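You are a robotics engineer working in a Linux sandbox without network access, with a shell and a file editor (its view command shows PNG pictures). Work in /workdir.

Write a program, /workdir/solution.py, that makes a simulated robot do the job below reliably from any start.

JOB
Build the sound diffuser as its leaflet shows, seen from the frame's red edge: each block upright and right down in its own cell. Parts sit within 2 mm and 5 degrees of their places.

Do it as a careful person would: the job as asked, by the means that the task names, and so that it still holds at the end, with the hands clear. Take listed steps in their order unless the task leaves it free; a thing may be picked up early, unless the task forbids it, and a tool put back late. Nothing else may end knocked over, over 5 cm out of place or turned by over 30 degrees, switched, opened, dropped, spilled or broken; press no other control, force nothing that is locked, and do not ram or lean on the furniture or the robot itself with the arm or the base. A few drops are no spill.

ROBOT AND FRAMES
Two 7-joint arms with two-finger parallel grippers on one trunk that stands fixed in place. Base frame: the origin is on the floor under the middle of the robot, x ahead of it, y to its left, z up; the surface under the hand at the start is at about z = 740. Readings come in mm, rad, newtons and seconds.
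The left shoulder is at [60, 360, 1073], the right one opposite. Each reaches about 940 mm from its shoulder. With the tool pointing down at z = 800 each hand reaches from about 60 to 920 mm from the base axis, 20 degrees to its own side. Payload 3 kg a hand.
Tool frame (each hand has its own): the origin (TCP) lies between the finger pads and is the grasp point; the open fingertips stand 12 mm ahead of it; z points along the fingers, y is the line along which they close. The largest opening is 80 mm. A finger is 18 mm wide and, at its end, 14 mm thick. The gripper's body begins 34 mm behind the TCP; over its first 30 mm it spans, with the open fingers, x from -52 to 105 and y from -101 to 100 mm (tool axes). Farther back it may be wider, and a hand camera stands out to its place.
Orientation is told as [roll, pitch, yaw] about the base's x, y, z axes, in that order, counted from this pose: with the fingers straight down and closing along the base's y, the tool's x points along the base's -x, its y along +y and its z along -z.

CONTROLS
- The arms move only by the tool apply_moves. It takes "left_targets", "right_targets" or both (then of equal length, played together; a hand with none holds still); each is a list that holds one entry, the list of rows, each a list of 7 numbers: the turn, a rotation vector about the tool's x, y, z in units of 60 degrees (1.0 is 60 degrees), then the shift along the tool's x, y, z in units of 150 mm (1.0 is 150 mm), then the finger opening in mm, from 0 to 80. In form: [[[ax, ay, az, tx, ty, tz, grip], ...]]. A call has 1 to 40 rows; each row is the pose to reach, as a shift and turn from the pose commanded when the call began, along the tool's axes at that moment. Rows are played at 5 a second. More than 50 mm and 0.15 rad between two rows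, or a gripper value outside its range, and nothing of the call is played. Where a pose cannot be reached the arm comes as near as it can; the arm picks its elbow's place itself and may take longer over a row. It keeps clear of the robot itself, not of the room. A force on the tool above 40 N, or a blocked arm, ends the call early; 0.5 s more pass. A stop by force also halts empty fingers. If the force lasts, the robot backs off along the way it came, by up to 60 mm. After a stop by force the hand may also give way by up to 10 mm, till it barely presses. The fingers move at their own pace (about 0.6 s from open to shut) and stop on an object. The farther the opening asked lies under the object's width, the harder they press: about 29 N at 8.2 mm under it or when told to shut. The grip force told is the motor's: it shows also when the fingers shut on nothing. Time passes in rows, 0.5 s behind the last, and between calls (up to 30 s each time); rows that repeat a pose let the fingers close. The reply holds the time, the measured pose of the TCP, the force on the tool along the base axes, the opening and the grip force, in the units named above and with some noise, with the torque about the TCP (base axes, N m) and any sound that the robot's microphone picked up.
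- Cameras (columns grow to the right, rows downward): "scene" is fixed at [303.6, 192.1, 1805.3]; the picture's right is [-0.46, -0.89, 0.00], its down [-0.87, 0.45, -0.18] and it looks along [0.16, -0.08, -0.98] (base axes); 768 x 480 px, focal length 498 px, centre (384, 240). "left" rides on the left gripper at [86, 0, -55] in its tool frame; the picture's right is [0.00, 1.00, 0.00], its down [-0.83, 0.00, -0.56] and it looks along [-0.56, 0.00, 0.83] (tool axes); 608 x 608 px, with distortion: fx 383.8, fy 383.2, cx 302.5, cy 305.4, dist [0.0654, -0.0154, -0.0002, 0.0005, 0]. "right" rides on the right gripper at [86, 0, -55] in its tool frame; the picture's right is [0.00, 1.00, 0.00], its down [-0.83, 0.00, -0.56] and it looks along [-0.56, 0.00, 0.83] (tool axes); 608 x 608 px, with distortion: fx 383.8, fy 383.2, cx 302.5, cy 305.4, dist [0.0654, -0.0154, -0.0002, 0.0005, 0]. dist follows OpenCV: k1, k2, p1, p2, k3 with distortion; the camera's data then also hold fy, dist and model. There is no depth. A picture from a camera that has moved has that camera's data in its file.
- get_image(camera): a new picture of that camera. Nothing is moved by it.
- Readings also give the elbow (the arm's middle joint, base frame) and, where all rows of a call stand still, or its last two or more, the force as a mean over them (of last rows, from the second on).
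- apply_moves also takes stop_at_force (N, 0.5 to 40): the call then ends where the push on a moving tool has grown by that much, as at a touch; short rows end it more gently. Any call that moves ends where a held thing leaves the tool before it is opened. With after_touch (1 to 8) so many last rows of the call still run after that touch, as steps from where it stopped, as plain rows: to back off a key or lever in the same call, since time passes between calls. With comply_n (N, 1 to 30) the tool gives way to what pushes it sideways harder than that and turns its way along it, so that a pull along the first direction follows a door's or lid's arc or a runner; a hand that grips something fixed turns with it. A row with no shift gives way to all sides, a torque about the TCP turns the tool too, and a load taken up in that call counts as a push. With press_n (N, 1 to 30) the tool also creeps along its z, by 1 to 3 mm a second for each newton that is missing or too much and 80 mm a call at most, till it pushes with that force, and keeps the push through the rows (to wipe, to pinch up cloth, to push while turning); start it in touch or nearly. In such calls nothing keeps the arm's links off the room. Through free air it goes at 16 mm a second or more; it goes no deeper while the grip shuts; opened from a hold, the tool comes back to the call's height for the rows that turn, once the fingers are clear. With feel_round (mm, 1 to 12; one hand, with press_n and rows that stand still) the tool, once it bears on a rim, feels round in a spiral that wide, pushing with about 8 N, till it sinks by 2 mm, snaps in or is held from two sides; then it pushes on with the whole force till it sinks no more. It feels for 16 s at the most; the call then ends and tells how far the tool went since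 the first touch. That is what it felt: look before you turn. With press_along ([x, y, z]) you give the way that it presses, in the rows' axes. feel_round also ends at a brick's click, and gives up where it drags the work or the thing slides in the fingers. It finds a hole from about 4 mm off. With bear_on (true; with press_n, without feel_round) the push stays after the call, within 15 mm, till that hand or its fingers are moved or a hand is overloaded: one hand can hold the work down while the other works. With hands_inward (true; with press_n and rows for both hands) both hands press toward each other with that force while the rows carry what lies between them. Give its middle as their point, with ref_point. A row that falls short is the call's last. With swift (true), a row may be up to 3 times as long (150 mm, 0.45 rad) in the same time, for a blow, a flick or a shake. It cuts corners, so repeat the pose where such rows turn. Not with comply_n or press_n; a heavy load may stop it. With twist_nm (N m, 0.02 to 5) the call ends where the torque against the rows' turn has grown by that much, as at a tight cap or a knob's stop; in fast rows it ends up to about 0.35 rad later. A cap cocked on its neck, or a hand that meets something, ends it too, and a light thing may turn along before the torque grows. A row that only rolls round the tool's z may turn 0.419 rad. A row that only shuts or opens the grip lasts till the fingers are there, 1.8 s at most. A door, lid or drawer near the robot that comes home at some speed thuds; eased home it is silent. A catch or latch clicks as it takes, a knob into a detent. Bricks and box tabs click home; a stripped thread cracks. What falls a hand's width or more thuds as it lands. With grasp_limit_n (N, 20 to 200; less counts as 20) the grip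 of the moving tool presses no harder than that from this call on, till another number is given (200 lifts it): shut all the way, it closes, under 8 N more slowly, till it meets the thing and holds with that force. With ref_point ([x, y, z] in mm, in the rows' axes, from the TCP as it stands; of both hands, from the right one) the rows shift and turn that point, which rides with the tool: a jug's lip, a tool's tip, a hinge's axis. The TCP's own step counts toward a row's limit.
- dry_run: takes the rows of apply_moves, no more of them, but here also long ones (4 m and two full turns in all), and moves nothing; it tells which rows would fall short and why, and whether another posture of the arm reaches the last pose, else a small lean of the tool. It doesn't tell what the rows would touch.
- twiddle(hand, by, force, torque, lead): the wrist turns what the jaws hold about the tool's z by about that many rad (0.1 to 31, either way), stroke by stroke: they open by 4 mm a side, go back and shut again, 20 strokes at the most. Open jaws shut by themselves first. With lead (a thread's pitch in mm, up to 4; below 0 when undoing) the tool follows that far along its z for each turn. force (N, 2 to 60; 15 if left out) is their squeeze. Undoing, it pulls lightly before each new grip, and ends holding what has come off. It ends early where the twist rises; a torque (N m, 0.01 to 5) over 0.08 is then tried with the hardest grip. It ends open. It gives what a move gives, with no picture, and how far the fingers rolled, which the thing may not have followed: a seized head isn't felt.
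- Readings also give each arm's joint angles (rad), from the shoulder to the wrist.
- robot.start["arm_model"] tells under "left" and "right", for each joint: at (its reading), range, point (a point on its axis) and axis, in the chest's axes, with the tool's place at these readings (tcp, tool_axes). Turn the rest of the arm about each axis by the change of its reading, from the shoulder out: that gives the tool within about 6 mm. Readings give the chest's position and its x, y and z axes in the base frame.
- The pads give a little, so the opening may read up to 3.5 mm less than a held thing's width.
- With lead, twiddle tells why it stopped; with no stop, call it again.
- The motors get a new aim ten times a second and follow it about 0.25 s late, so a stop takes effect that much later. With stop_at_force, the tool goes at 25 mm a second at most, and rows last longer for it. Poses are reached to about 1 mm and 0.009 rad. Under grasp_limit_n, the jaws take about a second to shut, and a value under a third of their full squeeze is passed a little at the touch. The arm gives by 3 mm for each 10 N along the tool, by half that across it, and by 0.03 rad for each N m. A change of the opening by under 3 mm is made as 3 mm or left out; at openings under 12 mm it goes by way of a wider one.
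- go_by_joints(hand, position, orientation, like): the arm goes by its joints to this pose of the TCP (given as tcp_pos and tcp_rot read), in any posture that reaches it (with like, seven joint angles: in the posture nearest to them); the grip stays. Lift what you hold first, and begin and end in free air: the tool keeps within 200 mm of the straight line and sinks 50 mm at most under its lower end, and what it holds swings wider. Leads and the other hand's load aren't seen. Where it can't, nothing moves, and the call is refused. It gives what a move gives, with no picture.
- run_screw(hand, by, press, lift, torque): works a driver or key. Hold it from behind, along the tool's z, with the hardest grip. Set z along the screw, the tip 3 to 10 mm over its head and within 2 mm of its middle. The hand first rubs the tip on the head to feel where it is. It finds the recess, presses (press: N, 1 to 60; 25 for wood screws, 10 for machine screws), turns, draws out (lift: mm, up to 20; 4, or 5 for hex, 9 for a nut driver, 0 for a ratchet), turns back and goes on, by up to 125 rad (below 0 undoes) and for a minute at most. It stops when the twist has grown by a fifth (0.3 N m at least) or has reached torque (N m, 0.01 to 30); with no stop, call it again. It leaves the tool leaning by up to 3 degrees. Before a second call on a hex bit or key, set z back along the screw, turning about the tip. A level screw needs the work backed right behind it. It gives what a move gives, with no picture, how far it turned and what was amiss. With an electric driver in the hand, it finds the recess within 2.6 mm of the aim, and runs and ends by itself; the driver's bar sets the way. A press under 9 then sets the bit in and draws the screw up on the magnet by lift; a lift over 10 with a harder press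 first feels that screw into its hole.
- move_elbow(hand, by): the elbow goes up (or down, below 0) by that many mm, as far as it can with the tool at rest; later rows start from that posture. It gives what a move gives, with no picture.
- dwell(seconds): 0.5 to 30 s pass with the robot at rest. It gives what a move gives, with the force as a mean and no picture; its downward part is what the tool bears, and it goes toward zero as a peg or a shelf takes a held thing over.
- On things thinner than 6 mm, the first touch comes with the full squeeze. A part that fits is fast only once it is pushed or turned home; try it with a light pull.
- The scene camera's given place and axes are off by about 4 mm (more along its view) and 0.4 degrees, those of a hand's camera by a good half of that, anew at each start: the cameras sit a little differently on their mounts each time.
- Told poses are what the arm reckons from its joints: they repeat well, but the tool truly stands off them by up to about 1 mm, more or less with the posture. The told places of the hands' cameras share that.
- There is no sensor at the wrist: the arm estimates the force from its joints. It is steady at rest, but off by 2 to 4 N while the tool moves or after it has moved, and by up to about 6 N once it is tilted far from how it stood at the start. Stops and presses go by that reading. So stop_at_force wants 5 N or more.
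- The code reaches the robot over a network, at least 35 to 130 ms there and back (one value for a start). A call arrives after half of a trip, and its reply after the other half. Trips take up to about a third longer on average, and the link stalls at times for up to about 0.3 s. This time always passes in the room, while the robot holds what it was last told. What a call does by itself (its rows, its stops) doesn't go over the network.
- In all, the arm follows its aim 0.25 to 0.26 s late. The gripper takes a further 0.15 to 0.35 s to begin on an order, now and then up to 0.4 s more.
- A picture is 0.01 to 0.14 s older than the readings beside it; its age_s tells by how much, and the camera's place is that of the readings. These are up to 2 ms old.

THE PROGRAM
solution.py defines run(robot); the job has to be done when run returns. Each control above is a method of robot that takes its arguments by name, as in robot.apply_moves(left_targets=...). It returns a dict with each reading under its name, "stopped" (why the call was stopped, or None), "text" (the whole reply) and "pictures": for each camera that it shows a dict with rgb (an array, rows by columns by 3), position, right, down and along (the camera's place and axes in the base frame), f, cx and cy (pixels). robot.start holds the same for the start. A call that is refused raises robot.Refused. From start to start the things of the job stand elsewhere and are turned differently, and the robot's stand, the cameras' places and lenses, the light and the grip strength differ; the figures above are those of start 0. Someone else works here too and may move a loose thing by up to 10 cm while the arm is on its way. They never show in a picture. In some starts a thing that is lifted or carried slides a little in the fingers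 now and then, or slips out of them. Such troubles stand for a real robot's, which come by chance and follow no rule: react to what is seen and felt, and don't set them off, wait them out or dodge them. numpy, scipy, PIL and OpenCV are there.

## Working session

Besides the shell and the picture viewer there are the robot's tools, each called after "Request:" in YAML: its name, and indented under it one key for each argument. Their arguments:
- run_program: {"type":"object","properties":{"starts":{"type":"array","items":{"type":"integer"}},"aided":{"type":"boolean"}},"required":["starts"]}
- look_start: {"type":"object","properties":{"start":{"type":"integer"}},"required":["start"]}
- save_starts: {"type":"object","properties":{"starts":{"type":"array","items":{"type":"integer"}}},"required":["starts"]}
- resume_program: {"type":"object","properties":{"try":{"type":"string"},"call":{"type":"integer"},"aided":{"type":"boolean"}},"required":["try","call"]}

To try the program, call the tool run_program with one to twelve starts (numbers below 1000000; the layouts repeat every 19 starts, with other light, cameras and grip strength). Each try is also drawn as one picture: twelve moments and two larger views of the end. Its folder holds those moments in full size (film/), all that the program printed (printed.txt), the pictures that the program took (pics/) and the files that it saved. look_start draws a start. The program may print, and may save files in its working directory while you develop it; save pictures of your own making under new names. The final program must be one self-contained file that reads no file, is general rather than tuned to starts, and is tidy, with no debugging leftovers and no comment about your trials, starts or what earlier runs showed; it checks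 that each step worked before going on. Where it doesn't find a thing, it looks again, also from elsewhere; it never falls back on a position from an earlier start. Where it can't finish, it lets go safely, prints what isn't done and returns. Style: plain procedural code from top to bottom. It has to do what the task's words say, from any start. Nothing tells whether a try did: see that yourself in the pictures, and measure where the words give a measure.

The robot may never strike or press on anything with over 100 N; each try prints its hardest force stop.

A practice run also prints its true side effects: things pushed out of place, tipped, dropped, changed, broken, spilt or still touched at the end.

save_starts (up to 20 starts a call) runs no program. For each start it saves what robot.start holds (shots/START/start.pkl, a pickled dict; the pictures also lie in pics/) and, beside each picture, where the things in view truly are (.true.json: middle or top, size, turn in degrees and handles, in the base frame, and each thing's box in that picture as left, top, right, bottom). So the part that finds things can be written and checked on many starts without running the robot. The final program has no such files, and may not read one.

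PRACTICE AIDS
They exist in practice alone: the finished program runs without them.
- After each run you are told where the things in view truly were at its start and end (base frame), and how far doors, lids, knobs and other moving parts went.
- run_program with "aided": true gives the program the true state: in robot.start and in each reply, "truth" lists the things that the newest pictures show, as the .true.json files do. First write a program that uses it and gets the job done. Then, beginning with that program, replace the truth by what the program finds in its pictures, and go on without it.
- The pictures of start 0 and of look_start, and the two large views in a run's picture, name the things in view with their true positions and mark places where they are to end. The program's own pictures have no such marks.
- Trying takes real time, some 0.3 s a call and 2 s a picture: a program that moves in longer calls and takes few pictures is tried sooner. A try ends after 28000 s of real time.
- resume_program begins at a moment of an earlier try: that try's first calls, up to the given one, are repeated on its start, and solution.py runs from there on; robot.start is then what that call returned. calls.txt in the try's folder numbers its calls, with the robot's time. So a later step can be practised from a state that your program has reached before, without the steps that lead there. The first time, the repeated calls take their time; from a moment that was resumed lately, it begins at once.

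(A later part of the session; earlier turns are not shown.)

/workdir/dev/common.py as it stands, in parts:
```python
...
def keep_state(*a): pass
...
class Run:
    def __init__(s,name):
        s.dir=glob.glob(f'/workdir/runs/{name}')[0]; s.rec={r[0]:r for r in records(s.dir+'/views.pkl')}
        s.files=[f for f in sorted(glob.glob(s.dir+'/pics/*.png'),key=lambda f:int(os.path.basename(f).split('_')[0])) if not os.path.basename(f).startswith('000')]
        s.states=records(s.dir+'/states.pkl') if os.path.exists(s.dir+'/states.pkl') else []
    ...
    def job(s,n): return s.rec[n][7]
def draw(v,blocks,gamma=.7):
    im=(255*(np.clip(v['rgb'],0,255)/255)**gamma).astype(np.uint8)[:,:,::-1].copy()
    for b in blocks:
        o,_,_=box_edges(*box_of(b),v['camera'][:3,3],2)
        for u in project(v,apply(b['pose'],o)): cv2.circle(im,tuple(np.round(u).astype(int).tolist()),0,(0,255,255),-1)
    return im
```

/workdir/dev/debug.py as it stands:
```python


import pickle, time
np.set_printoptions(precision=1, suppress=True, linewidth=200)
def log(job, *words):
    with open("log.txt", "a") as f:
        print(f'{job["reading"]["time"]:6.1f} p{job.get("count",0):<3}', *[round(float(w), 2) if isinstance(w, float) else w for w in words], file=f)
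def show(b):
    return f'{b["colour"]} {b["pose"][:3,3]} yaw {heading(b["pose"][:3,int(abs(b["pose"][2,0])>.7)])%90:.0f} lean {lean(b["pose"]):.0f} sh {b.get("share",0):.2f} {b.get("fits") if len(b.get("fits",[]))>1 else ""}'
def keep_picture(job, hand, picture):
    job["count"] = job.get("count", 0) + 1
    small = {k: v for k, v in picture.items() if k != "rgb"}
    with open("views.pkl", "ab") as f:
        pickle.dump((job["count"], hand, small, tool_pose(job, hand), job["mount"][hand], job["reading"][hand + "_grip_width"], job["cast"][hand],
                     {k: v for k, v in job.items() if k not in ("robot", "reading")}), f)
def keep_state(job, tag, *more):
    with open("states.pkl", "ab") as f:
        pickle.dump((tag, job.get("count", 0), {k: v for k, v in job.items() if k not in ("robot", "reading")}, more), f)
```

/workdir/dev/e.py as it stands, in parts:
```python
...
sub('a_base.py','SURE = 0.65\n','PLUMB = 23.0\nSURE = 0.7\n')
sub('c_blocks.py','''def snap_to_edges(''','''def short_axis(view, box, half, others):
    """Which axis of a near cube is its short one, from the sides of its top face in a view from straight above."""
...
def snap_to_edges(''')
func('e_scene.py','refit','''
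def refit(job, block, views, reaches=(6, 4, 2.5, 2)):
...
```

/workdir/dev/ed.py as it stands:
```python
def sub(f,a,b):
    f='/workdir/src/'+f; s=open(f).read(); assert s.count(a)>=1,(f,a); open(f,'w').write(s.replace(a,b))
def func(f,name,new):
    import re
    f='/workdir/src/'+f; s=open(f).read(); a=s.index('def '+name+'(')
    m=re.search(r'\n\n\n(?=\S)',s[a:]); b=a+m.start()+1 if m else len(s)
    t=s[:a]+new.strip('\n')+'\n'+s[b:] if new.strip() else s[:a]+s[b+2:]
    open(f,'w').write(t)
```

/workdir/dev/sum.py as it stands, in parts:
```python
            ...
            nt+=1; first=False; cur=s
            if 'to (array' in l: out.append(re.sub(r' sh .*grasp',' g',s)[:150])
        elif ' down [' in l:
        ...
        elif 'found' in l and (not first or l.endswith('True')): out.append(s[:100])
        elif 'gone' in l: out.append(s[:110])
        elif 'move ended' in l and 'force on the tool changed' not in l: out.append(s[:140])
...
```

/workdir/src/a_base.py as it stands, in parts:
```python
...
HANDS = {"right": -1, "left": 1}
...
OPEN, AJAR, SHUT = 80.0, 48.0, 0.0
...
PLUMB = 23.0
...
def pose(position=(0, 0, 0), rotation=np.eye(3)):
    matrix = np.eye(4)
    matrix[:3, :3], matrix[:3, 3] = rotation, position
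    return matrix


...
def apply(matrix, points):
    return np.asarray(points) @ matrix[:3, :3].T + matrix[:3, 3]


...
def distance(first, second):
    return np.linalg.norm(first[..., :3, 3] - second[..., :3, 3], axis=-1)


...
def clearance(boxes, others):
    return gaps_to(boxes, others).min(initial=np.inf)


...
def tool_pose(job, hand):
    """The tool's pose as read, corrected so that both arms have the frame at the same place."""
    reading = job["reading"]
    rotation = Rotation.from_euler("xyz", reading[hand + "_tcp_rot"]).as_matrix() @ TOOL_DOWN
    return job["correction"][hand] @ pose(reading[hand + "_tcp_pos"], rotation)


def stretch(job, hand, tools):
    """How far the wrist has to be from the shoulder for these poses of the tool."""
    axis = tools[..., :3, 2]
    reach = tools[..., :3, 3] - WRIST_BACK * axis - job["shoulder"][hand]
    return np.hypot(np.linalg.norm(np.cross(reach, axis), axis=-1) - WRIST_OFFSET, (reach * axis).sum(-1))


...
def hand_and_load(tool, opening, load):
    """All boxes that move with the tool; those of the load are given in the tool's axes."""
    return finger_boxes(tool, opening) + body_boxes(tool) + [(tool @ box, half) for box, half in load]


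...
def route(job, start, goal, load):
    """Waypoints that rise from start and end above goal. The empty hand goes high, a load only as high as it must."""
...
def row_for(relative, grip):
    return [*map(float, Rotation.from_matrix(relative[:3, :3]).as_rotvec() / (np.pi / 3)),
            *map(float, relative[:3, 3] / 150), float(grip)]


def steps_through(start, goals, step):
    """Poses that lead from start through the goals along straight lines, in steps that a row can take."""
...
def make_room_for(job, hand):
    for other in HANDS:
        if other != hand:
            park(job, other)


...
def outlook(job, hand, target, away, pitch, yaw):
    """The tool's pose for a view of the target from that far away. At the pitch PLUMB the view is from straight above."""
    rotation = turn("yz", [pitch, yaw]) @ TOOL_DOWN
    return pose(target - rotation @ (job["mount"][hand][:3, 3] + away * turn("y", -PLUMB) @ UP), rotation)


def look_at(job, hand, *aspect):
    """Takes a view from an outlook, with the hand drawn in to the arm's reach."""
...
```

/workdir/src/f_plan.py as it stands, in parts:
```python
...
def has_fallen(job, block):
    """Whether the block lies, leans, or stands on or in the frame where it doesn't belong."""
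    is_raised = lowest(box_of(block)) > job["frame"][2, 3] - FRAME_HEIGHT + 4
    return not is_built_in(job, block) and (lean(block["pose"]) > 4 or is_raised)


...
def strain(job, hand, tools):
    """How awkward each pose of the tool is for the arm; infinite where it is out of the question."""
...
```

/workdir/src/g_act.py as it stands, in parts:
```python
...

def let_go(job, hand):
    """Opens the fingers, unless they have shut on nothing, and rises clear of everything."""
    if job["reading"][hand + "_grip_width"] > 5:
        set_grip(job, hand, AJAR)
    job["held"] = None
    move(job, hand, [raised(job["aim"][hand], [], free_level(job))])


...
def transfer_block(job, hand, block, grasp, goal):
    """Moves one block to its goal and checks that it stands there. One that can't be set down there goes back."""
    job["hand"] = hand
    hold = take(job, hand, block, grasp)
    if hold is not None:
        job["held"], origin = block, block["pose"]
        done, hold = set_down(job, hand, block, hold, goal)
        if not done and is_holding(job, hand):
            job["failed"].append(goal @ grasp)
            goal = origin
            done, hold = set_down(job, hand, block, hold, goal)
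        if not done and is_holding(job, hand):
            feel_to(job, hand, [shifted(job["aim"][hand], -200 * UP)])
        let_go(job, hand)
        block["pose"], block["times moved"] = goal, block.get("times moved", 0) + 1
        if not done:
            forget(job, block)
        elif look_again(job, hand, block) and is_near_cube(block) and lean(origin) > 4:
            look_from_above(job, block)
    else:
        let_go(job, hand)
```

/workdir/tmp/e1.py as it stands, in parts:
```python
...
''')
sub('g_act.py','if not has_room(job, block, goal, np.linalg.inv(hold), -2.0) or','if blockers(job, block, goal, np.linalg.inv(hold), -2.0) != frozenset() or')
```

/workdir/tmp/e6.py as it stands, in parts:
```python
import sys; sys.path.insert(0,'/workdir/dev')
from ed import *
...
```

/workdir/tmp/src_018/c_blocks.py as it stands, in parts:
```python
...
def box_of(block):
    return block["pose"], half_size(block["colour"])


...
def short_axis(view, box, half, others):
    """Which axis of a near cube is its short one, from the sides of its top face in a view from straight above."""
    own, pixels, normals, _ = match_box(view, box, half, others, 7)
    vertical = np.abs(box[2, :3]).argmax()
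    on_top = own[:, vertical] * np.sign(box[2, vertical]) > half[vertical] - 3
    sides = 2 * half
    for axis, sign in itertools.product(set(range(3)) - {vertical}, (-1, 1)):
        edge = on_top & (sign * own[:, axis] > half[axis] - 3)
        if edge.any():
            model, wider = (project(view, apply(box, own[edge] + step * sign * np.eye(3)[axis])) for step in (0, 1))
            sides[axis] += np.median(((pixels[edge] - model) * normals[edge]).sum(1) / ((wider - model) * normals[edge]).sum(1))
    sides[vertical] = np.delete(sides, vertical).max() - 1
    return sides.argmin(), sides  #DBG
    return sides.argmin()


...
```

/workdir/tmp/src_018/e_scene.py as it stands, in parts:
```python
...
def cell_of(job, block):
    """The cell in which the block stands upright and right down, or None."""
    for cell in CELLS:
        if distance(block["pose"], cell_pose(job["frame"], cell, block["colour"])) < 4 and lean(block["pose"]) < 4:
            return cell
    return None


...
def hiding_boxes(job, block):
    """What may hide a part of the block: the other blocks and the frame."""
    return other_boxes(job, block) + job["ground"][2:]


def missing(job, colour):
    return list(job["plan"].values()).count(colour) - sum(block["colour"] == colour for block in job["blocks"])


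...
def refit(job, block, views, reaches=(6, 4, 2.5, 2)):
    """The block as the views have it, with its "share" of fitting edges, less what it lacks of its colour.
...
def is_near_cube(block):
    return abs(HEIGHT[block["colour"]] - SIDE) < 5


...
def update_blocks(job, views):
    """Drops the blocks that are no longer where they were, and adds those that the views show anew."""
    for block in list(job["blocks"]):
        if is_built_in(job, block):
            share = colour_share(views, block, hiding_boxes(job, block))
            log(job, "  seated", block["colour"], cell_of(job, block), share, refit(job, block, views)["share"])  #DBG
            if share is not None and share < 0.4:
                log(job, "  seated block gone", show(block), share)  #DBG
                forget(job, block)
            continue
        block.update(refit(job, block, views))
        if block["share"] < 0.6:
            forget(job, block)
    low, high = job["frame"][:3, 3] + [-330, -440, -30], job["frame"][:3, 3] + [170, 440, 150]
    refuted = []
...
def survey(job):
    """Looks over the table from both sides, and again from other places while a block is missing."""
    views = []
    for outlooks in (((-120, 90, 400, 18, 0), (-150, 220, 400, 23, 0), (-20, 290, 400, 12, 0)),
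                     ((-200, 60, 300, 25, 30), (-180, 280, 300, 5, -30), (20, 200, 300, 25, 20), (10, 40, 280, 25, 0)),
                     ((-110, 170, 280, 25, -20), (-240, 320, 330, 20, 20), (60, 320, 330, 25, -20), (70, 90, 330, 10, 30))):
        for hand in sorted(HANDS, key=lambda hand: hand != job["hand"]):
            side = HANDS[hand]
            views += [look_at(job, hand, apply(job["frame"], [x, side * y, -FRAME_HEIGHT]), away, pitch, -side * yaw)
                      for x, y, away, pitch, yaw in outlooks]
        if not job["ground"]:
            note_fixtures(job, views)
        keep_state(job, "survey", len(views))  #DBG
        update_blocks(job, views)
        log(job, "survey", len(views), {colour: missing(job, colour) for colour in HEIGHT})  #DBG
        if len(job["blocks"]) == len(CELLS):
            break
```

```bash
cd /workdir; cat > tmp/e7.py <<'EOF'
import sys; sys.path.insert(0,'/workdir/dev')
from ed import *
func('e_scene.py','look_from_above','''
def look_closely(job, target, pitch, yaws):
    """A view of the target with the hand, the distance and the yaw that are easiest and clear of the fixtures."""
    def awkwardness(choice):
        hand, *aspect = choice
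        tool = outlook(job, hand, *aspect)
        is_clear = clearance(hand_and_load(tool, OPEN, []), job["fixtures"]) > 20
        return not is_clear, min(strain(job, hand, tool), 100) + 2 * (hand != job["hand"]) + aspect[1] / 20

    return look_at(job, *min(itertools.product(HANDS, [target], (220, 300, 380), [pitch], yaws), key=awkwardness))


def look_from_above(job, block):
    """Looks straight down on a block to confirm it, and to see which way up a near cube is. Tells whether it is there."""
    view = look_closely(job, block["pose"][:3, 3], PLUMB, (0, -50, 50, -100, 100))
    seen = refit(job, block, [view])
    if is_near_cube(block):
        axis = short_axis(view, *box_of(seen), hiding_boxes(job, block))
        seen = refit(job, {**block, "pose": seen["pose"] @ pose(rotation=np.roll(np.eye(3), 2 - axis, 1))}, [view])
    log(job, "  above", show(seen), seen["pose"][:3, 3] - block["pose"][:3, 3])  #DBG
    if seen["share"] > 0.55 and is_near_cube(block):
        block["pose"] = seen["pose"]
    return seen["share"] > 0.55
''')
sub('c_blocks.py','''    return sides.argmin(), sides  #DBG
''','')
sub('e_scene.py','''    """Looks over the table from both sides, and again from other places while a block is missing."""
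    views = []
''','''    """Looks where a block was lost, then over the table from both sides, and from other places while one is missing."""
    lost_at = job.pop("lost at", None)
    views = [] if lost_at is None else [look_closely(job, np.r_[lost_at[:2], job["frame"][2, 3]], pitch, yaws)
                                        for pitch, yaws in ((0, (50, 75)), (PLUMB, (0, -50, 50)), (0, (-50, -75)))]
''')
sub('g_act.py','''        let_go(job, hand)
        block["pose"], block["times moved"]''','''        if not done:
            job["lost at"] = tool_pose(job, hand)[:3, 3]
        let_go(job, hand)
        block["pose"], block["times moved"]''')
sub('e_scene.py','''            log(job, "  seated", block["colour"], cell_of(job, block), share, refit(job, block, views)["share"])  #DBG
''','')
EOF
python3 tmp/e7.py; cat > dev/exp5.py <<'EOF'

_travel, _survey = travel, survey
def travel(job, hand, goal, load):
    rng = job.setdefault("rng", np.random.default_rng(int(abs(job["shoulder"]["left"][0] * 1e4 + job["cast"]["left"][0] * 1e6)) % 100000))
    if load and distance(job["aim"][hand], goal) > 120 and not job["held"].get("times moved") and not has_fallen(job, job["held"]) and job.get("drops", 0) < 7 and rng.random() < 0.35:
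        job["drops"] = job.get("drops", 0) + 1
        make_room_for(job, hand)
        steps = steps_through(job["aim"][hand], route(job, job["aim"][hand], goal, load), 20.0)
        k = max(len(steps) - 2 - int(rng.integers(0, 8)), 4) if rng.random() < 0.8 else int(rng.integers(4, len(steps)))
        part = steps[:k + 1]
        if len(part) <= 40:
            rows = [row_for(np.linalg.inv(job["aim"][hand]) @ g, SHUT if n < len(part) - 3 else 46) for n, g in enumerate(part)]
            job["reading"] = job["robot"].apply_moves(**{hand + "_targets": [rows]})
            job["aim"][hand], job["grip"][hand] = tool_pose(job, hand), 46
            log(job, "DROP", job["held"]["colour"], apply(np.linalg.inv(job["frame"]), job["aim"][hand][:3, 3]))
            return False
    return _travel(job, hand, goal, load)
_update = update_blocks
def update_blocks(job, views):
    _update(job, views)
    truth = job["robot"].get_image(camera="scene").get("truth") or []
    truth = truth["things"] if isinstance(truth, dict) else truth
    keep_state(job, "truth", truth)
    for t in truth:
        if "block" in t["name"] and min([np.linalg.norm(b["pose"][:3, 3] - t["centre"]) for b in job["blocks"]] + [99]) > 4:
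            log(job, "  UNKNOWN", t["name"], t["centre"], t.get("tilt"))
EOF
sed -i "s/elif 'gone' in l: out/elif 'gone' in l or 'DROP' in l or 'UNKNOWN' in l: out/; s/if 'to (array' in l: out/if 'to (array' in l or 'lean 0 ' not in l: out/" dev/sum.py; dev/build.sh dev/exp5.py
```

```text
1369 solution.py
```

Request:
run_program:
  starts: [12,16,17,18]
  aided: true

```text
start 12: the program ran to its end; ended at 733 s after 348 calls; force stops 0; side effects: none; picture: runs/019_start12/film.png
truly, at the start (base frame, mm): white diffuser block middle [478.0, 54.0, 768.0], turned 11.0 degrees; white diffuser block middle [467.0, -160.0, 768.0], turned -43.0 degrees; white diffuser block middle [459.0, 196.0, 768.0], turned 108.0 degrees; white diffuser block middle [486.0, -278.0, 768.0], turned -90.0 degrees; orange diffuser block middle [486.0, 118.0, 782.0], turned -87.0 degrees; orange diffuser block middle [486.0, -352.0, 782.0], turned -94.0 degrees; orange diffuser block middle [561.0, 192.0, 782.0], turned -90.0 degrees; orange diffuser block middle [561.0, -278.0, 782.0], turned -87.0 degrees; orange diffuser block middle [561.0, 118.0, 782.0], turned -94.0 degrees; blue diffuser block middle [561.0, -352.0, 796.0], turned -90.0 degrees; blue diffuser block middle [636.0, 192.0, 796.0], turned -87.0 degrees; blue diffuser block middle [636.0, -278.0, 796.0], turned -94.0 degrees; blue diffuser block middle [636.0, 118.0, 796.0], turned -90.0 degrees; blue diffuser block middle [636.0, -352.0, 796.0], turned -87.0 degrees; brown diffuser block middle [711.0, 192.0, 810.0], turned -94.0 degrees; brown diffuser block middle [711.0, -278.0, 810.0], turned -90.0 degrees
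truly, at the end (base frame, mm): white diffuser block middle [666.0, -59.0, 777.0], turned -90.0 degrees; white diffuser block middle [624.0, -101.0, 777.0], turned 0.0 degrees; white diffuser block middle [708.0, -17.0, 777.0], turned 90.0 degrees; white diffuser block middle [665.0, -194.0, 790.0], turned -18.0 degrees; orange diffuser block middle [486.0, 118.0, 782.0], turned -87.0 degrees; orange diffuser block middle [486.0, -352.0, 782.0], turned -94.0 degrees; orange diffuser block middle [561.0, 192.0, 782.0], turned -90.0 degrees; orange diffuser block middle [561.0, -278.0, 782.0], turned -87.0 degrees; orange diffuser block middle [561.0, 118.0, 782.0], turned -94.0 degrees; blue diffuser block middle [561.0, -352.0, 796.0], turned -90.0 degrees; blue diffuser block middle [636.0, 192.0, 796.0], turned -87.0 degrees; blue diffuser block middle [636.0, -278.0, 796.0], turned -94.0 degrees; blue diffuser block middle [636.0, 118.0, 796.0], turned -90.0 degrees; blue diffuser block middle [636.0, -352.0, 796.0], turned -87.0 degrees; brown diffuser block middle [711.0, 192.0, 810.0], turned -94.0 degrees; brown diffuser block middle [470.0, -124.0, 810.0], turned 0.0 degrees
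Not finished: no white block was found that a hand can take and set in. Cells still to fill, as (row from the red edge, column from the right): [(0, 0), (0, 1), (0, 3), (0, 4), (0, 5), (1, 0), (1, 1), (1, 2), (1, 4), (1, 5), (2, 0), (2, 1), (2, 2), (2, 3), (2, 5)]

start 16: the program ran to its end; ended at 1205 s after 709 calls; force stops 0; side effects: none; picture: runs/019_start16/film.png
truly, at the start (base frame, mm): white diffuser block middle [319.0, 10.0, 768.0], turned 89.0 degrees; white diffuser block middle [344.0, -168.0, 768.0], turned -128.0 degrees; white diffuser block middle [336.0, 192.0, 768.0], turned -93.0 degrees; white diffuser block middle [336.0, -278.0, 768.0], turned -90.0 degrees; orange diffuser block middle [336.0, 118.0, 782.0], turned -87.0 degrees; orange diffuser block middle [336.0, -352.0, 782.0], turned -93.0 degrees; orange diffuser block middle [411.0, 192.0, 782.0], turned -90.0 degrees; orange diffuser block middle [411.0, -278.0, 782.0], turned -87.0 degrees; orange diffuser block middle [411.0, 118.0, 782.0], turned -94.0 degrees; blue diffuser block middle [411.0, -352.0, 796.0], turned -90.0 degrees; blue diffuser block middle [477.0, 220.0, 796.0], turned -59.0 degrees; blue diffuser block middle [486.0, -278.0, 796.0], turned -94.0 degrees; blue diffuser block middle [486.0, 118.0, 796.0], turned -90.0 degrees; blue diffuser block middle [486.0, -352.0, 796.0], turned -87.0 degrees; brown diffuser block middle [561.0, 192.0, 810.0], turned -94.0 degrees; brown diffuser block middle [561.0, -278.0, 810.0], turned -90.0 degrees
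truly, at the end (base frame, mm): white diffuser block middle [516.0, -59.0, 777.0], turned 89.0 degrees; white diffuser block middle [474.0, -101.0, 777.0], turned -90.0 degrees; white diffuser block middle [558.0, -17.0, 777.0], turned -90.0 degrees; white diffuser block middle [559.0, -186.0, 777.0], turned -180.0 degrees; orange diffuser block middle [474.0, -17.0, 791.0], turned -90.0 degrees; orange diffuser block middle [516.0, -185.0, 791.0], turned 180.0 degrees; orange diffuser block middle [516.0, 26.0, 791.0], turned -90.0 degrees; orange diffuser block middle [474.0, -143.0, 791.0], turned -90.0 degrees; orange diffuser block middle [558.0, -101.0, 791.0], turned -90.0 degrees; blue diffuser block middle [474.0, -186.0, 805.0], turned 90.0 degrees; blue diffuser block middle [558.0, 26.0, 805.0], turned 90.0 degrees; blue diffuser block middle [474.0, -58.0, 805.0], turned -90.0 degrees; blue diffuser block middle [559.0, -143.0, 805.0], turned 180.0 degrees; blue diffuser block middle [517.0, -100.0, 805.0], turned 0.0 degrees; brown diffuser block middle [517.0, -17.0, 819.0], turned -90.0 degrees; brown diffuser block middle [558.0, -59.0, 819.0], turned -91.0 degrees
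The diffuser is built.

start 17: the program ran to its end; ended at 439 s after 218 calls; force stops 0; side effects: none; picture: runs/019_start17/film.png
truly, at the start (base frame, mm): white diffuser block middle [486.0, 35.0, 768.0], turned -90.0 degrees; white diffuser block middle [457.0, -168.0, 768.0], turned -123.0 degrees; white diffuser block middle [486.0, 192.0, 768.0], turned -93.0 degrees; white diffuser block middle [486.0, -278.0, 768.0], turned -90.0 degrees; orange diffuser block middle [486.0, 118.0, 782.0], turned -87.0 degrees; orange diffuser block middle [477.0, -361.0, 782.0], turned 72.0 degrees; orange diffuser block middle [561.0, 216.0, 782.0], turned -134.0 degrees; orange diffuser block middle [568.0, -264.0, 782.0], turned 50.0 degrees; orange diffuser block middle [561.0, 118.0, 782.0], turned -94.0 degrees; blue diffuser block middle [561.0, -352.0, 796.0], turned -90.0 degrees; blue diffuser block middle [636.0, 192.0, 796.0], turned -87.0 degrees; blue diffuser block middle [636.0, -278.0, 796.0], turned -94.0 degrees; blue diffuser block middle [636.0, 118.0, 796.0], turned -90.0 degrees; blue diffuser block middle [636.0, -352.0, 796.0], turned -87.0 degrees; brown diffuser block middle [711.0, 192.0, 810.0], turned -94.0 degrees; brown diffuser block middle [711.0, -278.0, 810.0], turned -90.0 degrees
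truly, at the end (base frame, mm): white diffuser block middle [666.0, -58.0, 777.0], turned 180.0 degrees; white diffuser block middle [624.0, -101.0, 777.0], turned -90.0 degrees; white diffuser block middle [709.0, -16.0, 777.0], turned 0.0 degrees; white diffuser block middle [709.0, -185.0, 777.0], turned -180.0 degrees; orange diffuser block middle [670.0, -63.0, 827.0], turned -89.0 degrees; orange diffuser block middle [477.0, -361.0, 782.0], turned 72.0 degrees; orange diffuser block middle [561.0, 216.0, 782.0], turned -134.0 degrees; orange diffuser block middle [568.0, -264.0, 782.0], turned 50.0 degrees; orange diffuser block middle [561.0, 118.0, 782.0], turned -94.0 degrees; blue diffuser block middle [561.0, -352.0, 796.0], turned -90.0 degrees; blue diffuser block middle [636.0, 192.0, 796.0], turned -87.0 degrees; blue diffuser block middle [636.0, -278.0, 796.0], turned -94.0 degrees; blue diffuser block middle [636.0, 118.0, 796.0], turned -90.0 degrees; blue diffuser block middle [636.0, -352.0, 796.0], turned -87.0 degrees; brown diffuser block middle [711.0, 192.0, 810.0], turned -94.0 degrees; brown diffuser block middle [711.0, -278.0, 810.0], turned -90.0 degrees
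Not finished: no white block was found that a hand can take and set in. Cells still to fill, as (row from the red edge, column from the right): [(0, 0), (0, 1), (0, 3), (0, 4), (0, 5), (1, 0), (1, 1), (1, 2), (1, 3), (1, 4), (1, 5), (2, 1), (2, 2), (2, 3), (2, 5)]

start 18: the program ran to its end; ended at 1351 s after 745 calls; force stops 0; side effects: none; picture: runs/019_start18/film.png
truly, at the start (base frame, mm): white diffuser block middle [349.0, 57.0, 768.0], turned -118.0 degrees; white diffuser block middle [333.0, -133.0, 768.0], turned 75.0 degrees; white diffuser block middle [336.0, 242.0, 768.0], turned -93.0 degrees; white diffuser block middle [336.0, -228.0, 768.0], turned -90.0 degrees; orange diffuser block middle [336.0, 168.0, 782.0], turned -87.0 degrees; orange diffuser block middle [336.0, -302.0, 782.0], turned -94.0 degrees; orange diffuser block middle [411.0, 242.0, 782.0], turned -90.0 degrees; orange diffuser block middle [411.0, -228.0, 782.0], turned -87.0 degrees; orange diffuser block middle [411.0, 168.0, 782.0], turned -94.0 degrees; blue diffuser block middle [411.0, -302.0, 796.0], turned -90.0 degrees; blue diffuser block middle [486.0, 242.0, 796.0], turned -87.0 degrees; blue diffuser block middle [486.0, -228.0, 796.0], turned -94.0 degrees; blue diffuser block middle [486.0, 168.0, 796.0], turned -90.0 degrees; blue diffuser block middle [486.0, -302.0, 796.0], turned -87.0 degrees; brown diffuser block middle [561.0, 242.0, 810.0], turned -94.0 degrees; brown diffuser block middle [561.0, -228.0, 810.0], turned -90.0 degrees
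truly, at the end (base frame, mm): white diffuser block middle [516.0, -9.0, 777.0], turned -180.0 degrees; white diffuser block middle [474.0, -51.0, 777.0], turned 90.0 degrees; white diffuser block middle [558.0, 34.0, 777.0], turned -90.0 degrees; white diffuser block middle [558.0, -136.0, 777.0], turned -90.0 degrees; orange diffuser block middle [558.0, -51.0, 791.0], turned -90.0 degrees; orange diffuser block middle [474.0, -93.0, 791.0], turned 89.0 degrees; orange diffuser block middle [519.0, 76.0, 793.0], turned 0.0 degrees; orange diffuser block middle [516.0, -136.0, 791.0], turned 180.0 degrees; orange diffuser block middle [473.0, 33.0, 791.0], turned -90.0 degrees; blue diffuser block middle [558.0, -93.0, 805.0], turned -90.0 degrees; blue diffuser block middle [560.0, 76.0, 806.0], turned -90.0 degrees; blue diffuser block middle [473.0, -9.0, 805.0], turned 0.0 degrees; blue diffuser block middle [516.0, -51.0, 805.0], turned -90.0 degrees; blue diffuser block middle [473.0, -136.0, 805.0], turned -90.0 degrees; brown diffuser block middle [482.0, 76.0, 826.0], turned -90.0 degrees; brown diffuser block middle [558.0, -8.0, 819.0], turned -90.0 degrees
Not finished: no brown block was found that a hand can take and set in. Cells still to fill, as (row from the red edge, column from the right): [(0, 5)]
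```

```bash
cd /workdir; sed -i "s/out.append(re.sub(r' sh .\*grasp',' g',s)\[:150\])/out.append(re.sub(r' sh .*grasp',' g',s).replace('TRANSFER ','T ').replace('array','')[:150])/" dev/sum.py; python3 dev/sum.py 019 | grep -v "survey 9 {white: 0, orange: 0, blue: 0, brown: 0}" | sed 's/^ *//' | cut -c1-140
```

```text
== 019_start12 transfers 8 downs 4 rim 0
157.8 p36 T right brown [ 710.4 -278.6 810.3] yaw 1 lean 0 g [ 0. 0. 49.] yaw 1 tilt 0 to (([471. , 207. , 810.3]), 0) 0
168.6 p38 DROP brown [ -3.5 -99.8 203.6]
195.5 p47 seated block gone white [ 623. -100.6 777.3] yaw 0 lean 0 sh 0.86 0.30869874
195.5 p47 found brown [ 638.7 -146.9 803.9] yaw 40 lean 74 sh 0.94 True
237.4 p50 UNKNOWN white diffuser block [624.0, -101.0, 777.0] 0
237.4 p50 survey 9 {white: 1, orange: 0, blue: 0, brown: 0}
304.9 p60 found white [376.9 329.9 759.3] yaw 3 lean 81 sh 0.58 True
304.9 p60 UNKNOWN white diffuser block [624.0, -101.0, 777.0] 0
304.9 p60 survey 17 {white: 0, orange: 0, blue: 0, brown: 0}
304.9 p60 T left brown [ 638.6 -147. 803.9] yaw 40 lean 74 g [ 0. 0. 49.] yaw -50 tilt 30 to (([ 470.5, -123. , 810.3]), 0) 0
339.7 p66 T right white [376.9 329.9 759.3] yaw 3 lean 81 g [-19. 0. -14.] yaw 3 tilt 60 to (([470.6, -33. , 768.3]), 0) 0
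345.4 p67 look white [378. 329.6 763.3] yaw 1 lean 80 sh -0.15 [ 1.1 -0.3 4.1]
393.5 p75 UNKNOWN white diffuser block [624.0, -101.0, 777.0] 0
393.5 p75 survey 6 {white: 1, orange: 0, blue: 0, brown: 0}
444.7 p84 found white [ 624.4 -101.2 777.3] yaw 90 lean 0 sh 0.91 True
444.7 p84 survey 14 {white: 0, orange: 0, blue: 0, brown: 0}
459.9 p86 DROP white [ 25.3 -112. 129.5]
510.4 p100 UNKNOWN white diffuser block [665.0, -194.0, 790.0] 51
510.4 p100 survey 9 {white: 1, orange: 0, blue: 0, brown: 0}
569.3 p109 found white [376.3 331.1 759.3] yaw 3 lean 90 sh 0.57 True
569.3 p109 UNKNOWN white diffuser block [665.0, -194.0, 790.0] 51
569.3 p109 survey 17 {white: 0, orange: 0, blue: 0, brown: 0}
569.3 p109 T left white [376.3 331.1 759.3] yaw 3 lean 90 g [7. 0. 0.] yaw 3 tilt 82 to (([500.7, -3. , 769.3]), 90) -90
574.0 p110 look white [373.7 333.4 759.3] yaw 3 lean 90 sh 0.04 [-2.5 2.3 0. ]
615.8 p119 UNKNOWN white diffuser block [665.0, -194.0, 790.0] 51
615.8 p119 survey 6 {white: 1, orange: 0, blue: 0, brown: 0}
666.0 p129 UNKNOWN white diffuser block [665.0, -194.0, 790.0] 51
666.0 p129 survey 14 {white: 1, orange: 0, blue: 0, brown: 0}
729.1 p138 UNKNOWN white diffuser block [665.0, -194.0, 790.0] 51
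729.1 p138 survey 22 {white: 1, orange: 0, blue: 0, brown: 0}
== 019_start16 transfers 30 downs 36 rim 13
121.0 p28 DROP white [-0.2 21.2 83. ]
167.2 p38 found white [481.6 -44.5 790.1] yaw 17 lean 0 sh 0.83 True
184.0 p41 hold 0.68 SLID 0.83 0 0 [-0.5 -0.4 -0.8] [-0.1 -0.1 -0. ]
246.3 p52 hold 0.64 SLID 1.0 0 0 [ 0.7 0.3 -0.8] [-0. 1.2 0. ]
343.9 p68 move ended right [-2.2 -0.7 -4.8] 0.46
415.2 p80 DROP blue [-103.9 -272.4 157.2]
442.3 p89 found blue [ 412.1 -352.6 796.1] yaw 89 lean 0 sh 0.97 False
456.4 p91 DROP blue [-36.4 127.1 154.9]
483.5 p100 found blue [483.7 147.4 769.1] yaw 0 lean 90 sh 0.88 True
483.5 p100 T right brown [560.9 118.4 810.1] yaw 3 lean 0 g [ 0. 0. 49.] yaw 3 tilt 0 to (([381.5, 207.3, 810.1]), 0) 0
538.9 p105 move ended right [-3.6 -1.7 -5. ] 0.3
538.9 p105 T left blue [483.7 147.4 769.1] yaw 0 lean 90 g [ -7. -0. -13.] yaw -90 tilt 60 to (([321.2, 57.5, 769.1]), 90) -90
580.8 p112 DROP blue [ -48.7 -121.7 176.4]
608.0 p121 found blue [ 427.5 -250. 780.5] yaw 51 lean 73 sh 0.92 True
638.2 p121 T right blue [ 485.2 -352.3 796.1] yaw 3 lean 0 g [ 0. 0. 35.] yaw 3 tilt 8 to (([441.3, 117.2, 796.1]), 0) 90
653.9 p123 DROP blue [-74.3 197. 176.6]
681.0 p132 found blue [444.2 88.9 796.1] yaw 84 lean 0 sh 0.90 False
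689.1 p132 T right blue [ 485.4 -278.4 796.1] yaw 86 lean 0 g [ 0. 0. 39.] yaw -4 tilt 8 to (([321.4, 147.5, 796.1]), 0) 0
713.4 p137 T right blue [ 427.5 -249.9 779.5] yaw 51 lean 73 g [-7. 0. 0.] yaw 51 tilt 75 to (([ 320.5, -212.5, 769.1]), 90) 90
841.2 p158 T right blue [ 319.4 -211.8 769.1] yaw 90 lean 90 g [-7. 0. 35.] yaw 90 tilt 45 to (0, 0) 0
845.7 p159 look blue [ 320. -212.7 769.1] yaw 90 lean 90 sh 0.58 [ 0.6 -0.9 -0. ]
864.1 p161 move ended right [ 0.8 0.3 26. ] 0.11
865.4 p162 move ended right [-0.7 -1. 28.8] 0.25
866.6 p162 move ended right [-1.4 -0. 49.9] 0.48
868.6 p162 move ended right [-1.3 -0.4 19.8] 0.79
868.6 p163 frame 0.15 [0. 0. 0.] (0, 0)
869.9 p163 move ended right [-0.4 -0.8 23.5] 0.8
871.1 p163 move ended right [-0.8 -0.4 44.3] 0.84
873.0 p163 move ended right [-1. -0.4 17.4] 0.96
874.2 p164 move ended right [-1.2 -1.8 20.9] 1.59
875.5 p164 move ended right [-1. -0.4 41.2] 0.16
877.4 p164 move ended right [-3. -1.6 14.6] 1.59
877.4 p165 frame 0.14 [0. 0. 0.] (1.1, 0)
878.7 p165 move ended right [-2.6 -1.4 18.9] 1.59
879.9 p165 move ended right [-0.8 0.2 39.5] 0.17
881.8 p165 move ended right [-2.2 -1.9 13.2] 1.66
881.8 p166 frame 0.1 [0. 0. 0.] (0, 1.1)
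883.1 p166 move ended right [-2.4 -2.7 17. ] 1.7
884.4 p166 move ended right [-0.8 0.2 37.8] 0.4
886.3 p166 move ended right [-2.1 -1.6 12. ] 1.64
886.3 p167 frame 0.15 [0. 0. 0.] (0, -1.1)
887.7 p167 move ended right [-2.8 0.6 16.2] 1.6
888.9 p167 move ended right [-0.2 -1. 37.1] 0.5
890.8 p167 move ended right [-2.4 -0.7 11.8] 1.95
890.8 p168 frame 0.05 [0. 0. 0.] (-1.4, 1.4)
892.2 p168 move ended right [-2.1 -1.5 15.5] 1.98
893.5 p168 move ended right [-0.4 -1.1 36.9] 0.0
895.4 p168 move ended right [-3.5 -1.1 10.8] 1.98
895.4 p169 frame 0.05 [0. 0. 0.] (-1.4, -1.4)
896.7 p169 move ended right [-2.3 0.5 15.8] 2.03
897.9 p169 move ended right [-0.4 -0.9 36.9] 0.0
899.8 p169 move ended right [-3.8 -1.1 10.9] 2.03
901.0 p170 move ended right [-5.8 -1.9 14.9] 2.02
902.3 p170 move ended right [-0.6 -1.1 35.8] 0.0
904.2 p170 move ended right [-3.6 -1.2 10.3] 1.62
905.5 p171 move ended right [-4.7 0.4 15. ] 1.66
906.8 p171 move ended right [-0.4 -0.9 35.7] 0.55
908.7 p171 move ended right [-3.4 -1.1 10.4] 1.7
909.9 p172 move ended right [-0.5 0.2 14.5] 1.68
911.2 p172 move ended right [-1.3 -0.8 35.3] 0.79
913.1 p172 move ended right [-2.5 -0.4 10.1] 1.73
913.1 p173 frame 0.2 [0. 0. 0.] (2.3, 0)
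914.4 p173 move ended right [-3.9 -0.3 14.2] 1.68
915.6 p173 move ended right [-0.6 -0.1 35.3] 0.48
918.6 p173 move ended right [120.1 -7.3 55.1] 111.2
919.5 p173 move ended right [ -0.2 0.3 197.6] 0.42
924.1 p173 move ended right [ 0.7 0.2 18.1] 32.83
947.6 p182 found blue [ 379.2 -225.2 766.4] yaw 48 lean 90 sh 0.86 True
947.6 p182 T left blue [ 379.2 -225.2 766.4] yaw 48 lean 90 g [-7. 0. 35.] yaw -132 tilt 60 to (0, 0) 0
994.9 p186 frame 0.35 [ 0.1 -0. 0. ] (0, 0)
1005.2 p187 T left blue [321.1 58.6 769.1] yaw 90 lean 90 g [ -7. -0. -13.] yaw -90 tilt 45 to (([ 320.5, -212.5, 796.1]), 0) 0
1055.7 p196 frame 0.25 [0. 0. 0.] (0, 0)
1146.3 p212 frame 0.05 [0. 0. 0.] (0, 0)
1201.4 p224 survey 6 {white: 0, orange: 0, blue: 0, brown: 0}
== 019_start17 transfers 6 downs 4 rim 0
171.5 p38 DROP white [ 14.6 89.9 126.7]
227.7 p51 found white [658.7 29.5 790. ] yaw 67 lean 0 sh 0.65 True
268.9 p58 DROP orange [ 29.7 -6.8 117.8]
295.7 p67 seated block gone white [665.9 -58.4 777. ] yaw 90 lean 0 sh 0.92 0.38613245
295.7 p67 UNKNOWN white diffuser block [666.0, -58.0, 777.0] 0
295.7 p67 UNKNOWN orange diffuser block [670.0, -63.0, 827.0] 0
295.7 p67 survey 9 {white: 1, orange: 1, blue: 0, brown: 0}
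350.6 p75 UNKNOWN white diffuser block [666.0, -58.0, 777.0] 0
350.6 p75 UNKNOWN orange diffuser block [670.0, -63.0, 827.0] 0
350.6 p75 survey 17 {white: 1, orange: 1, blue: 0, brown: 0}
404.5 p83 UNKNOWN white diffuser block [666.0, -58.0, 777.0] 0
404.5 p83 UNKNOWN orange diffuser block [670.0, -63.0, 827.0] 0
404.5 p83 survey 25 {white: 1, orange: 1, blue: 0, brown: 0}
== 019_start18 transfers 26 downs 32 rim 13
185.4 p38 DROP white [ -37.1 -139.3 126.4]
219.8 p48 found white [ 403.8 -184.2 769.7] yaw 3 lean 90 sh 0.72 False
225.9 p48 T left white [ 403.8 -184.2 769.7] yaw 3 lean 90 g [14. 0. 14.] yaw -87 tilt 60 to (([320.5, -73. , 768.7]), 0) -90
239.8 p52 look white [ 404.9 -185.8 769.7] yaw 4 lean 90 sh 0.59 [ 0.8 -0.3 -0. ]
246.8 p53 hold 0.65 SLID 0.8 0 0 [0.7 0.2 0.1] [-0. -0.3 -0. ]
329.8 p68 DROP orange [ -24.8 -129. 146.9]
358.9 p77 found orange [ 466.7 -185.4 782.7] yaw 2 lean 0 sh 0.87 False
358.9 p77 found blue [ 482. -237.9 796.7] yaw 18 lean 0 sh 0.83 False
421.2 p87 T right brown [ 560.8 -228.2 810.7] yaw 0 lean 0 g [ 0. 0. 49.] yaw 0 tilt 0 to (([320.6, 227. , 810.7]), 0) 0
435.6 p89 DROP brown [-176.7 221.4 182.8]
467.9 p98 found brown [353.4 161.8 810.7] yaw 1 lean 0 sh 0.95 False
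504.1 p103 T left blue [ 481.6 -237.8 796.7] yaw 18 lean 0 g [ 0. 0. 35.] yaw -72 tilt 0 to (([380.6, 257. , 796.7]), 0) -90
523.0 p105 DROP blue [-132.5 268.4 198.6]
552.1 p114 found blue [387.5 209.5 796.7] yaw 1 lean 0 sh 0.91 False
571.1 p116 DROP orange [ -6.8 -113. 126.6]
597.4 p125 found orange [ 499.2 -151.6 804.7] yaw 16 lean 0 sh 0.91 True
635.7 p128 hold 0.69 SLID 0.97 0 0 [ 1.6 -0.2 -0.6] [0.3 0.6 0. ]
730.8 p144 DROP blue [ -40.4 -138.5 155.1]
757.5 p153 found blue [ 476.5 -185.4 796.7] yaw 0 lean 0 sh 0.94 False
857.5 p172 frame 0.35 [0.1 0.6 0.1] (0, 0)
883.4 p176 DROP brown [-42. 105.5 183.6]
910.1 p185 UNKNOWN brown diffuser block [484.0, 75.0, 827.0] 17
910.1 p185 survey 9 {white: 0, orange: 0, blue: 0, brown: 1}
964.0 p193 UNKNOWN brown diffuser block [484.0, 75.0, 827.0] 17
964.0 p193 survey 17 {white: 0, orange: 0, blue: 0, brown: 1}
1020.1 p201 UNKNOWN brown diffuser block [484.0, 75.0, 827.0] 17
1020.1 p201 survey 25 {white: 0, orange: 0, blue: 0, brown: 1}
1121.4 p214 frame 0.39 [-0.2 -0.2 -0. ] (0, 1.1)
1126.7 p215 frame 0.39 [-0.3 -0.3 -0. ] (0, -1.1)
1131.8 p216 frame 0.37 [-0.3 -0.3 -0. ] (-1.4, 1.4)
1137.0 p217 frame 0.39 [-0.2 -0.4 -0. ] (-1.4, -1.4)
1147.5 p219 frame 0.34 [-0.4 -0.1 -0. ] (1.4, -1.4)
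1152.7 p220 frame 0.34 [-0.3 -0. -0. ] (-2.3, 0)
1158.0 p221 frame 0.34 [-0.6 0. -0. ] (2.3, 0)
1221.4 p235 UNKNOWN brown diffuser block [482.0, 76.0, 826.0] 32
1221.4 p235 survey 6 {white: 0, orange: 0, blue: 0, brown: 1}
1261.7 p243 UNKNOWN brown diffuser block [482.0, 76.0, 826.0] 32
1261.7 p243 survey 14 {white: 0, orange: 0, blue: 0, brown: 1}
1317.2 p251 UNKNOWN brown diffuser block [482.0, 76.0, 826.0] 32
1317.2 p251 survey 22 {white: 0, orange: 0, blue: 0, brown: 1}
```

```bash
cd /workdir; grep -n -A8 "841.2 p158" runs/019_start16/log.txt | cut -c1-170; awk '$0~/ 8[4-6][0-9]\.[0-9]/' runs/019_start16/calls.txt | cut -c1-220 | head -20; cd dev; python3 - <<'EOF'
from common import *
ims=[]
for r,n in (('019_start12',60),('019_start12',93),('019_start17',60),('019_start18',177),('019_start18',178),('019_start16',162)):
    R=Run(r); ims.append(draw(R.view(n),R.job(n)['blocks']))
cv2.imwrite('/workdir/tmp/a.png',cv2.resize(np.vstack([np.hstack(ims[i:i+3]) for i in range(0,len(ims),3)]),None,fx=.8,fy=.8,interpolation=cv2.INTER_AREA))
EOF
```

```text
252: 841.2 p158 TRANSFER right blue [ 319.4 -211.8  769.1] yaw 90 lean 90 sh 0.85  grasp [-7.  0. 35.] yaw 90 tilt 45 to (0, 0) 0
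253- 845.7 p159   look blue [ 320.  -212.7  769.1] yaw 90 lean 90 sh 0.58  [ 0.6 -0.9 -0. ]
254- 852.0 p160   look blue [ 319.3 -213.1  769.1] yaw 90 lean 90 sh 0.83  [-0.7 -0.4  0. ]
255- 854.0 p160   grip 37.8 29.2 [-0.3  1.1 -0.1]
256- 860.3 p161   hold 0.98  1.0 0 0 [-0.1  0.3 -0.1] [ 0.  -0.5 -0. ]
257- 864.1 p161 move ended right  [ 0.8  0.3 26. ] 0.11
258- 864.1 p162   hold 1.0  1.0 0 0 [-0.2 -0.   0.2] [-0.   0.1  0. ]
259- 864.1 p162   frame 0.55 [1.4 0.3 0.2] (0, 0)
260- 865.4 p162 move ended right  [-0.7 -1.  28.8] 0.25
474 841.2 s apply_moves
475 841.4 s dry_run
476 845.7 s apply_moves
477 845.9 s get_image
478 852.0 s apply_moves
479 852.1 s get_image
480 854.0 s apply_moves
481 860.3 s apply_moves
482 860.4 s get_image
483 861.8 s apply_moves
484 864.1 s apply_moves
485 864.2 s get_image
486 865.4 s apply_moves
487 866.6 s apply_moves
488 867.7 s apply_moves
489 868.6 s apply_moves
490 868.7 s get_image
491 869.9 s apply_moves
```

View /workdir/tmp/a.png

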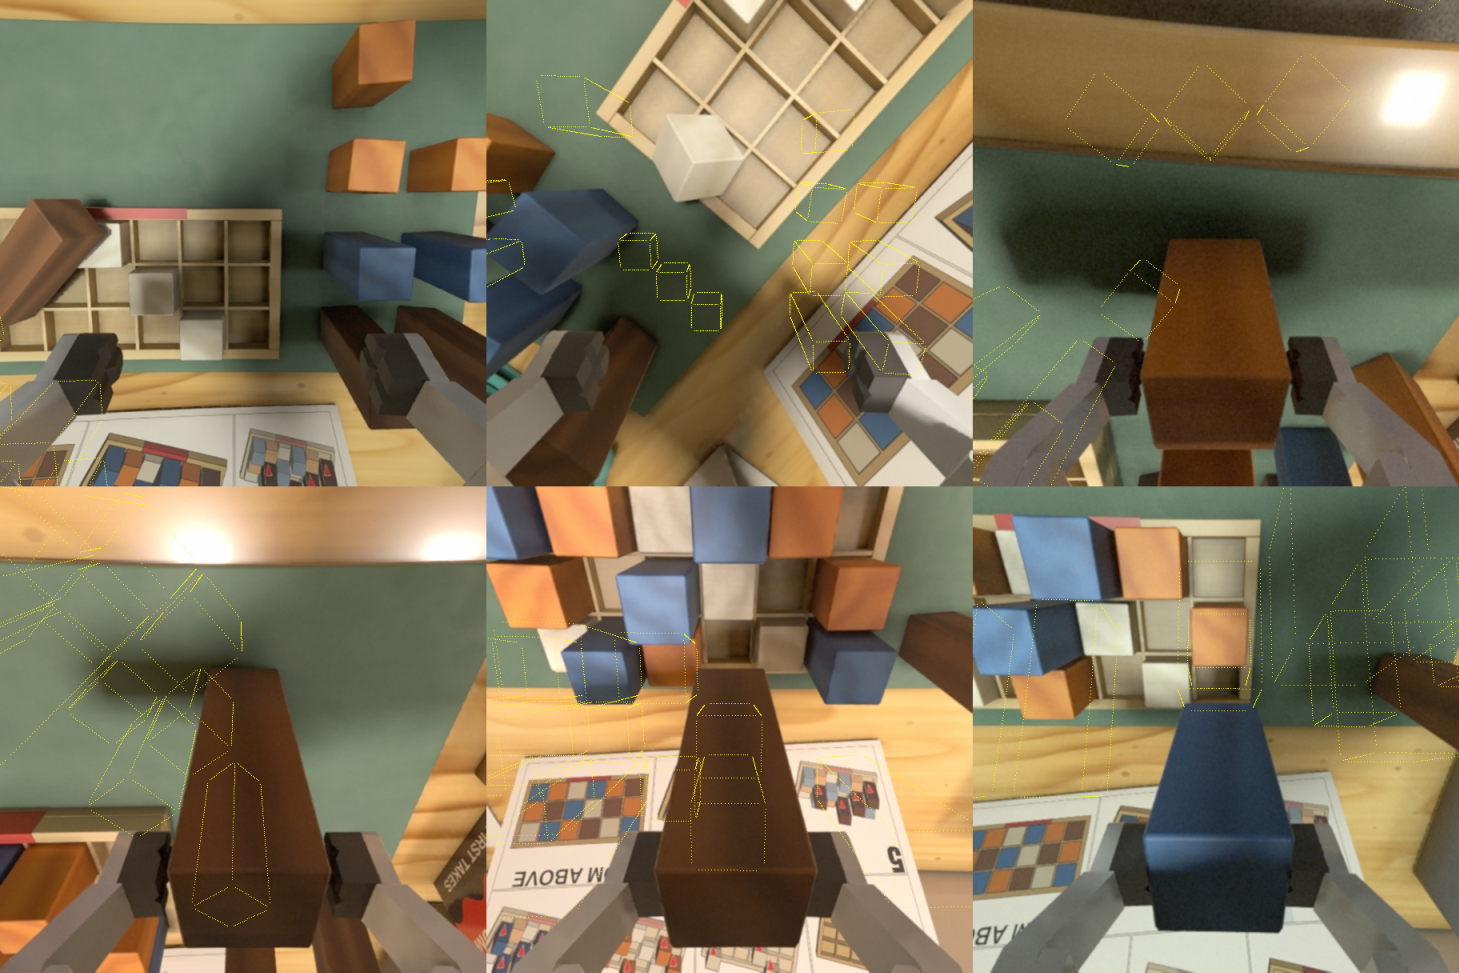

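```bash
cd /workdir/dev; sed -i "s/if not os.path.basename(f).startswith('000')\]/if not os.path.basename(f).startswith('000') and 'scene' not in f]/" common.py; python3 - <<'EOF'
from common import *
ims=[]
for r,n in (('019_start12',60),('019_start12',93),('019_start17',60),('019_start18',177),('019_start18',178),('019_start16',162)):
    R=Run(r); ims.append(draw(R.view(n),R.job(n)['blocks']))
cv2.imwrite('/workdir/tmp/a.png',cv2.resize(np.vstack([np.hstack(ims[i:i+3]) for i in range(0,len(ims),3)]),None,fx=.7,fy=.7,interpolation=cv2.INTER_AREA))
R=Run('019_start16'); j=R.job(162); t=R.view(162)['tool']; print(t, stretch(j,'right',t), j['shoulder'])
EOF
```

```text
[[  -0.71    0.      0.7   467.38]
 [   0.      1.     -0.   -185.53]
 [  -0.7    -0.     -0.71  885.76]
 [   0.      0.      0.      1.  ]] 258.8950466520083 {'right': array([  60. , -360. , 1073.1]), 'left': array([  60. ,  360. , 1073.1])}
```

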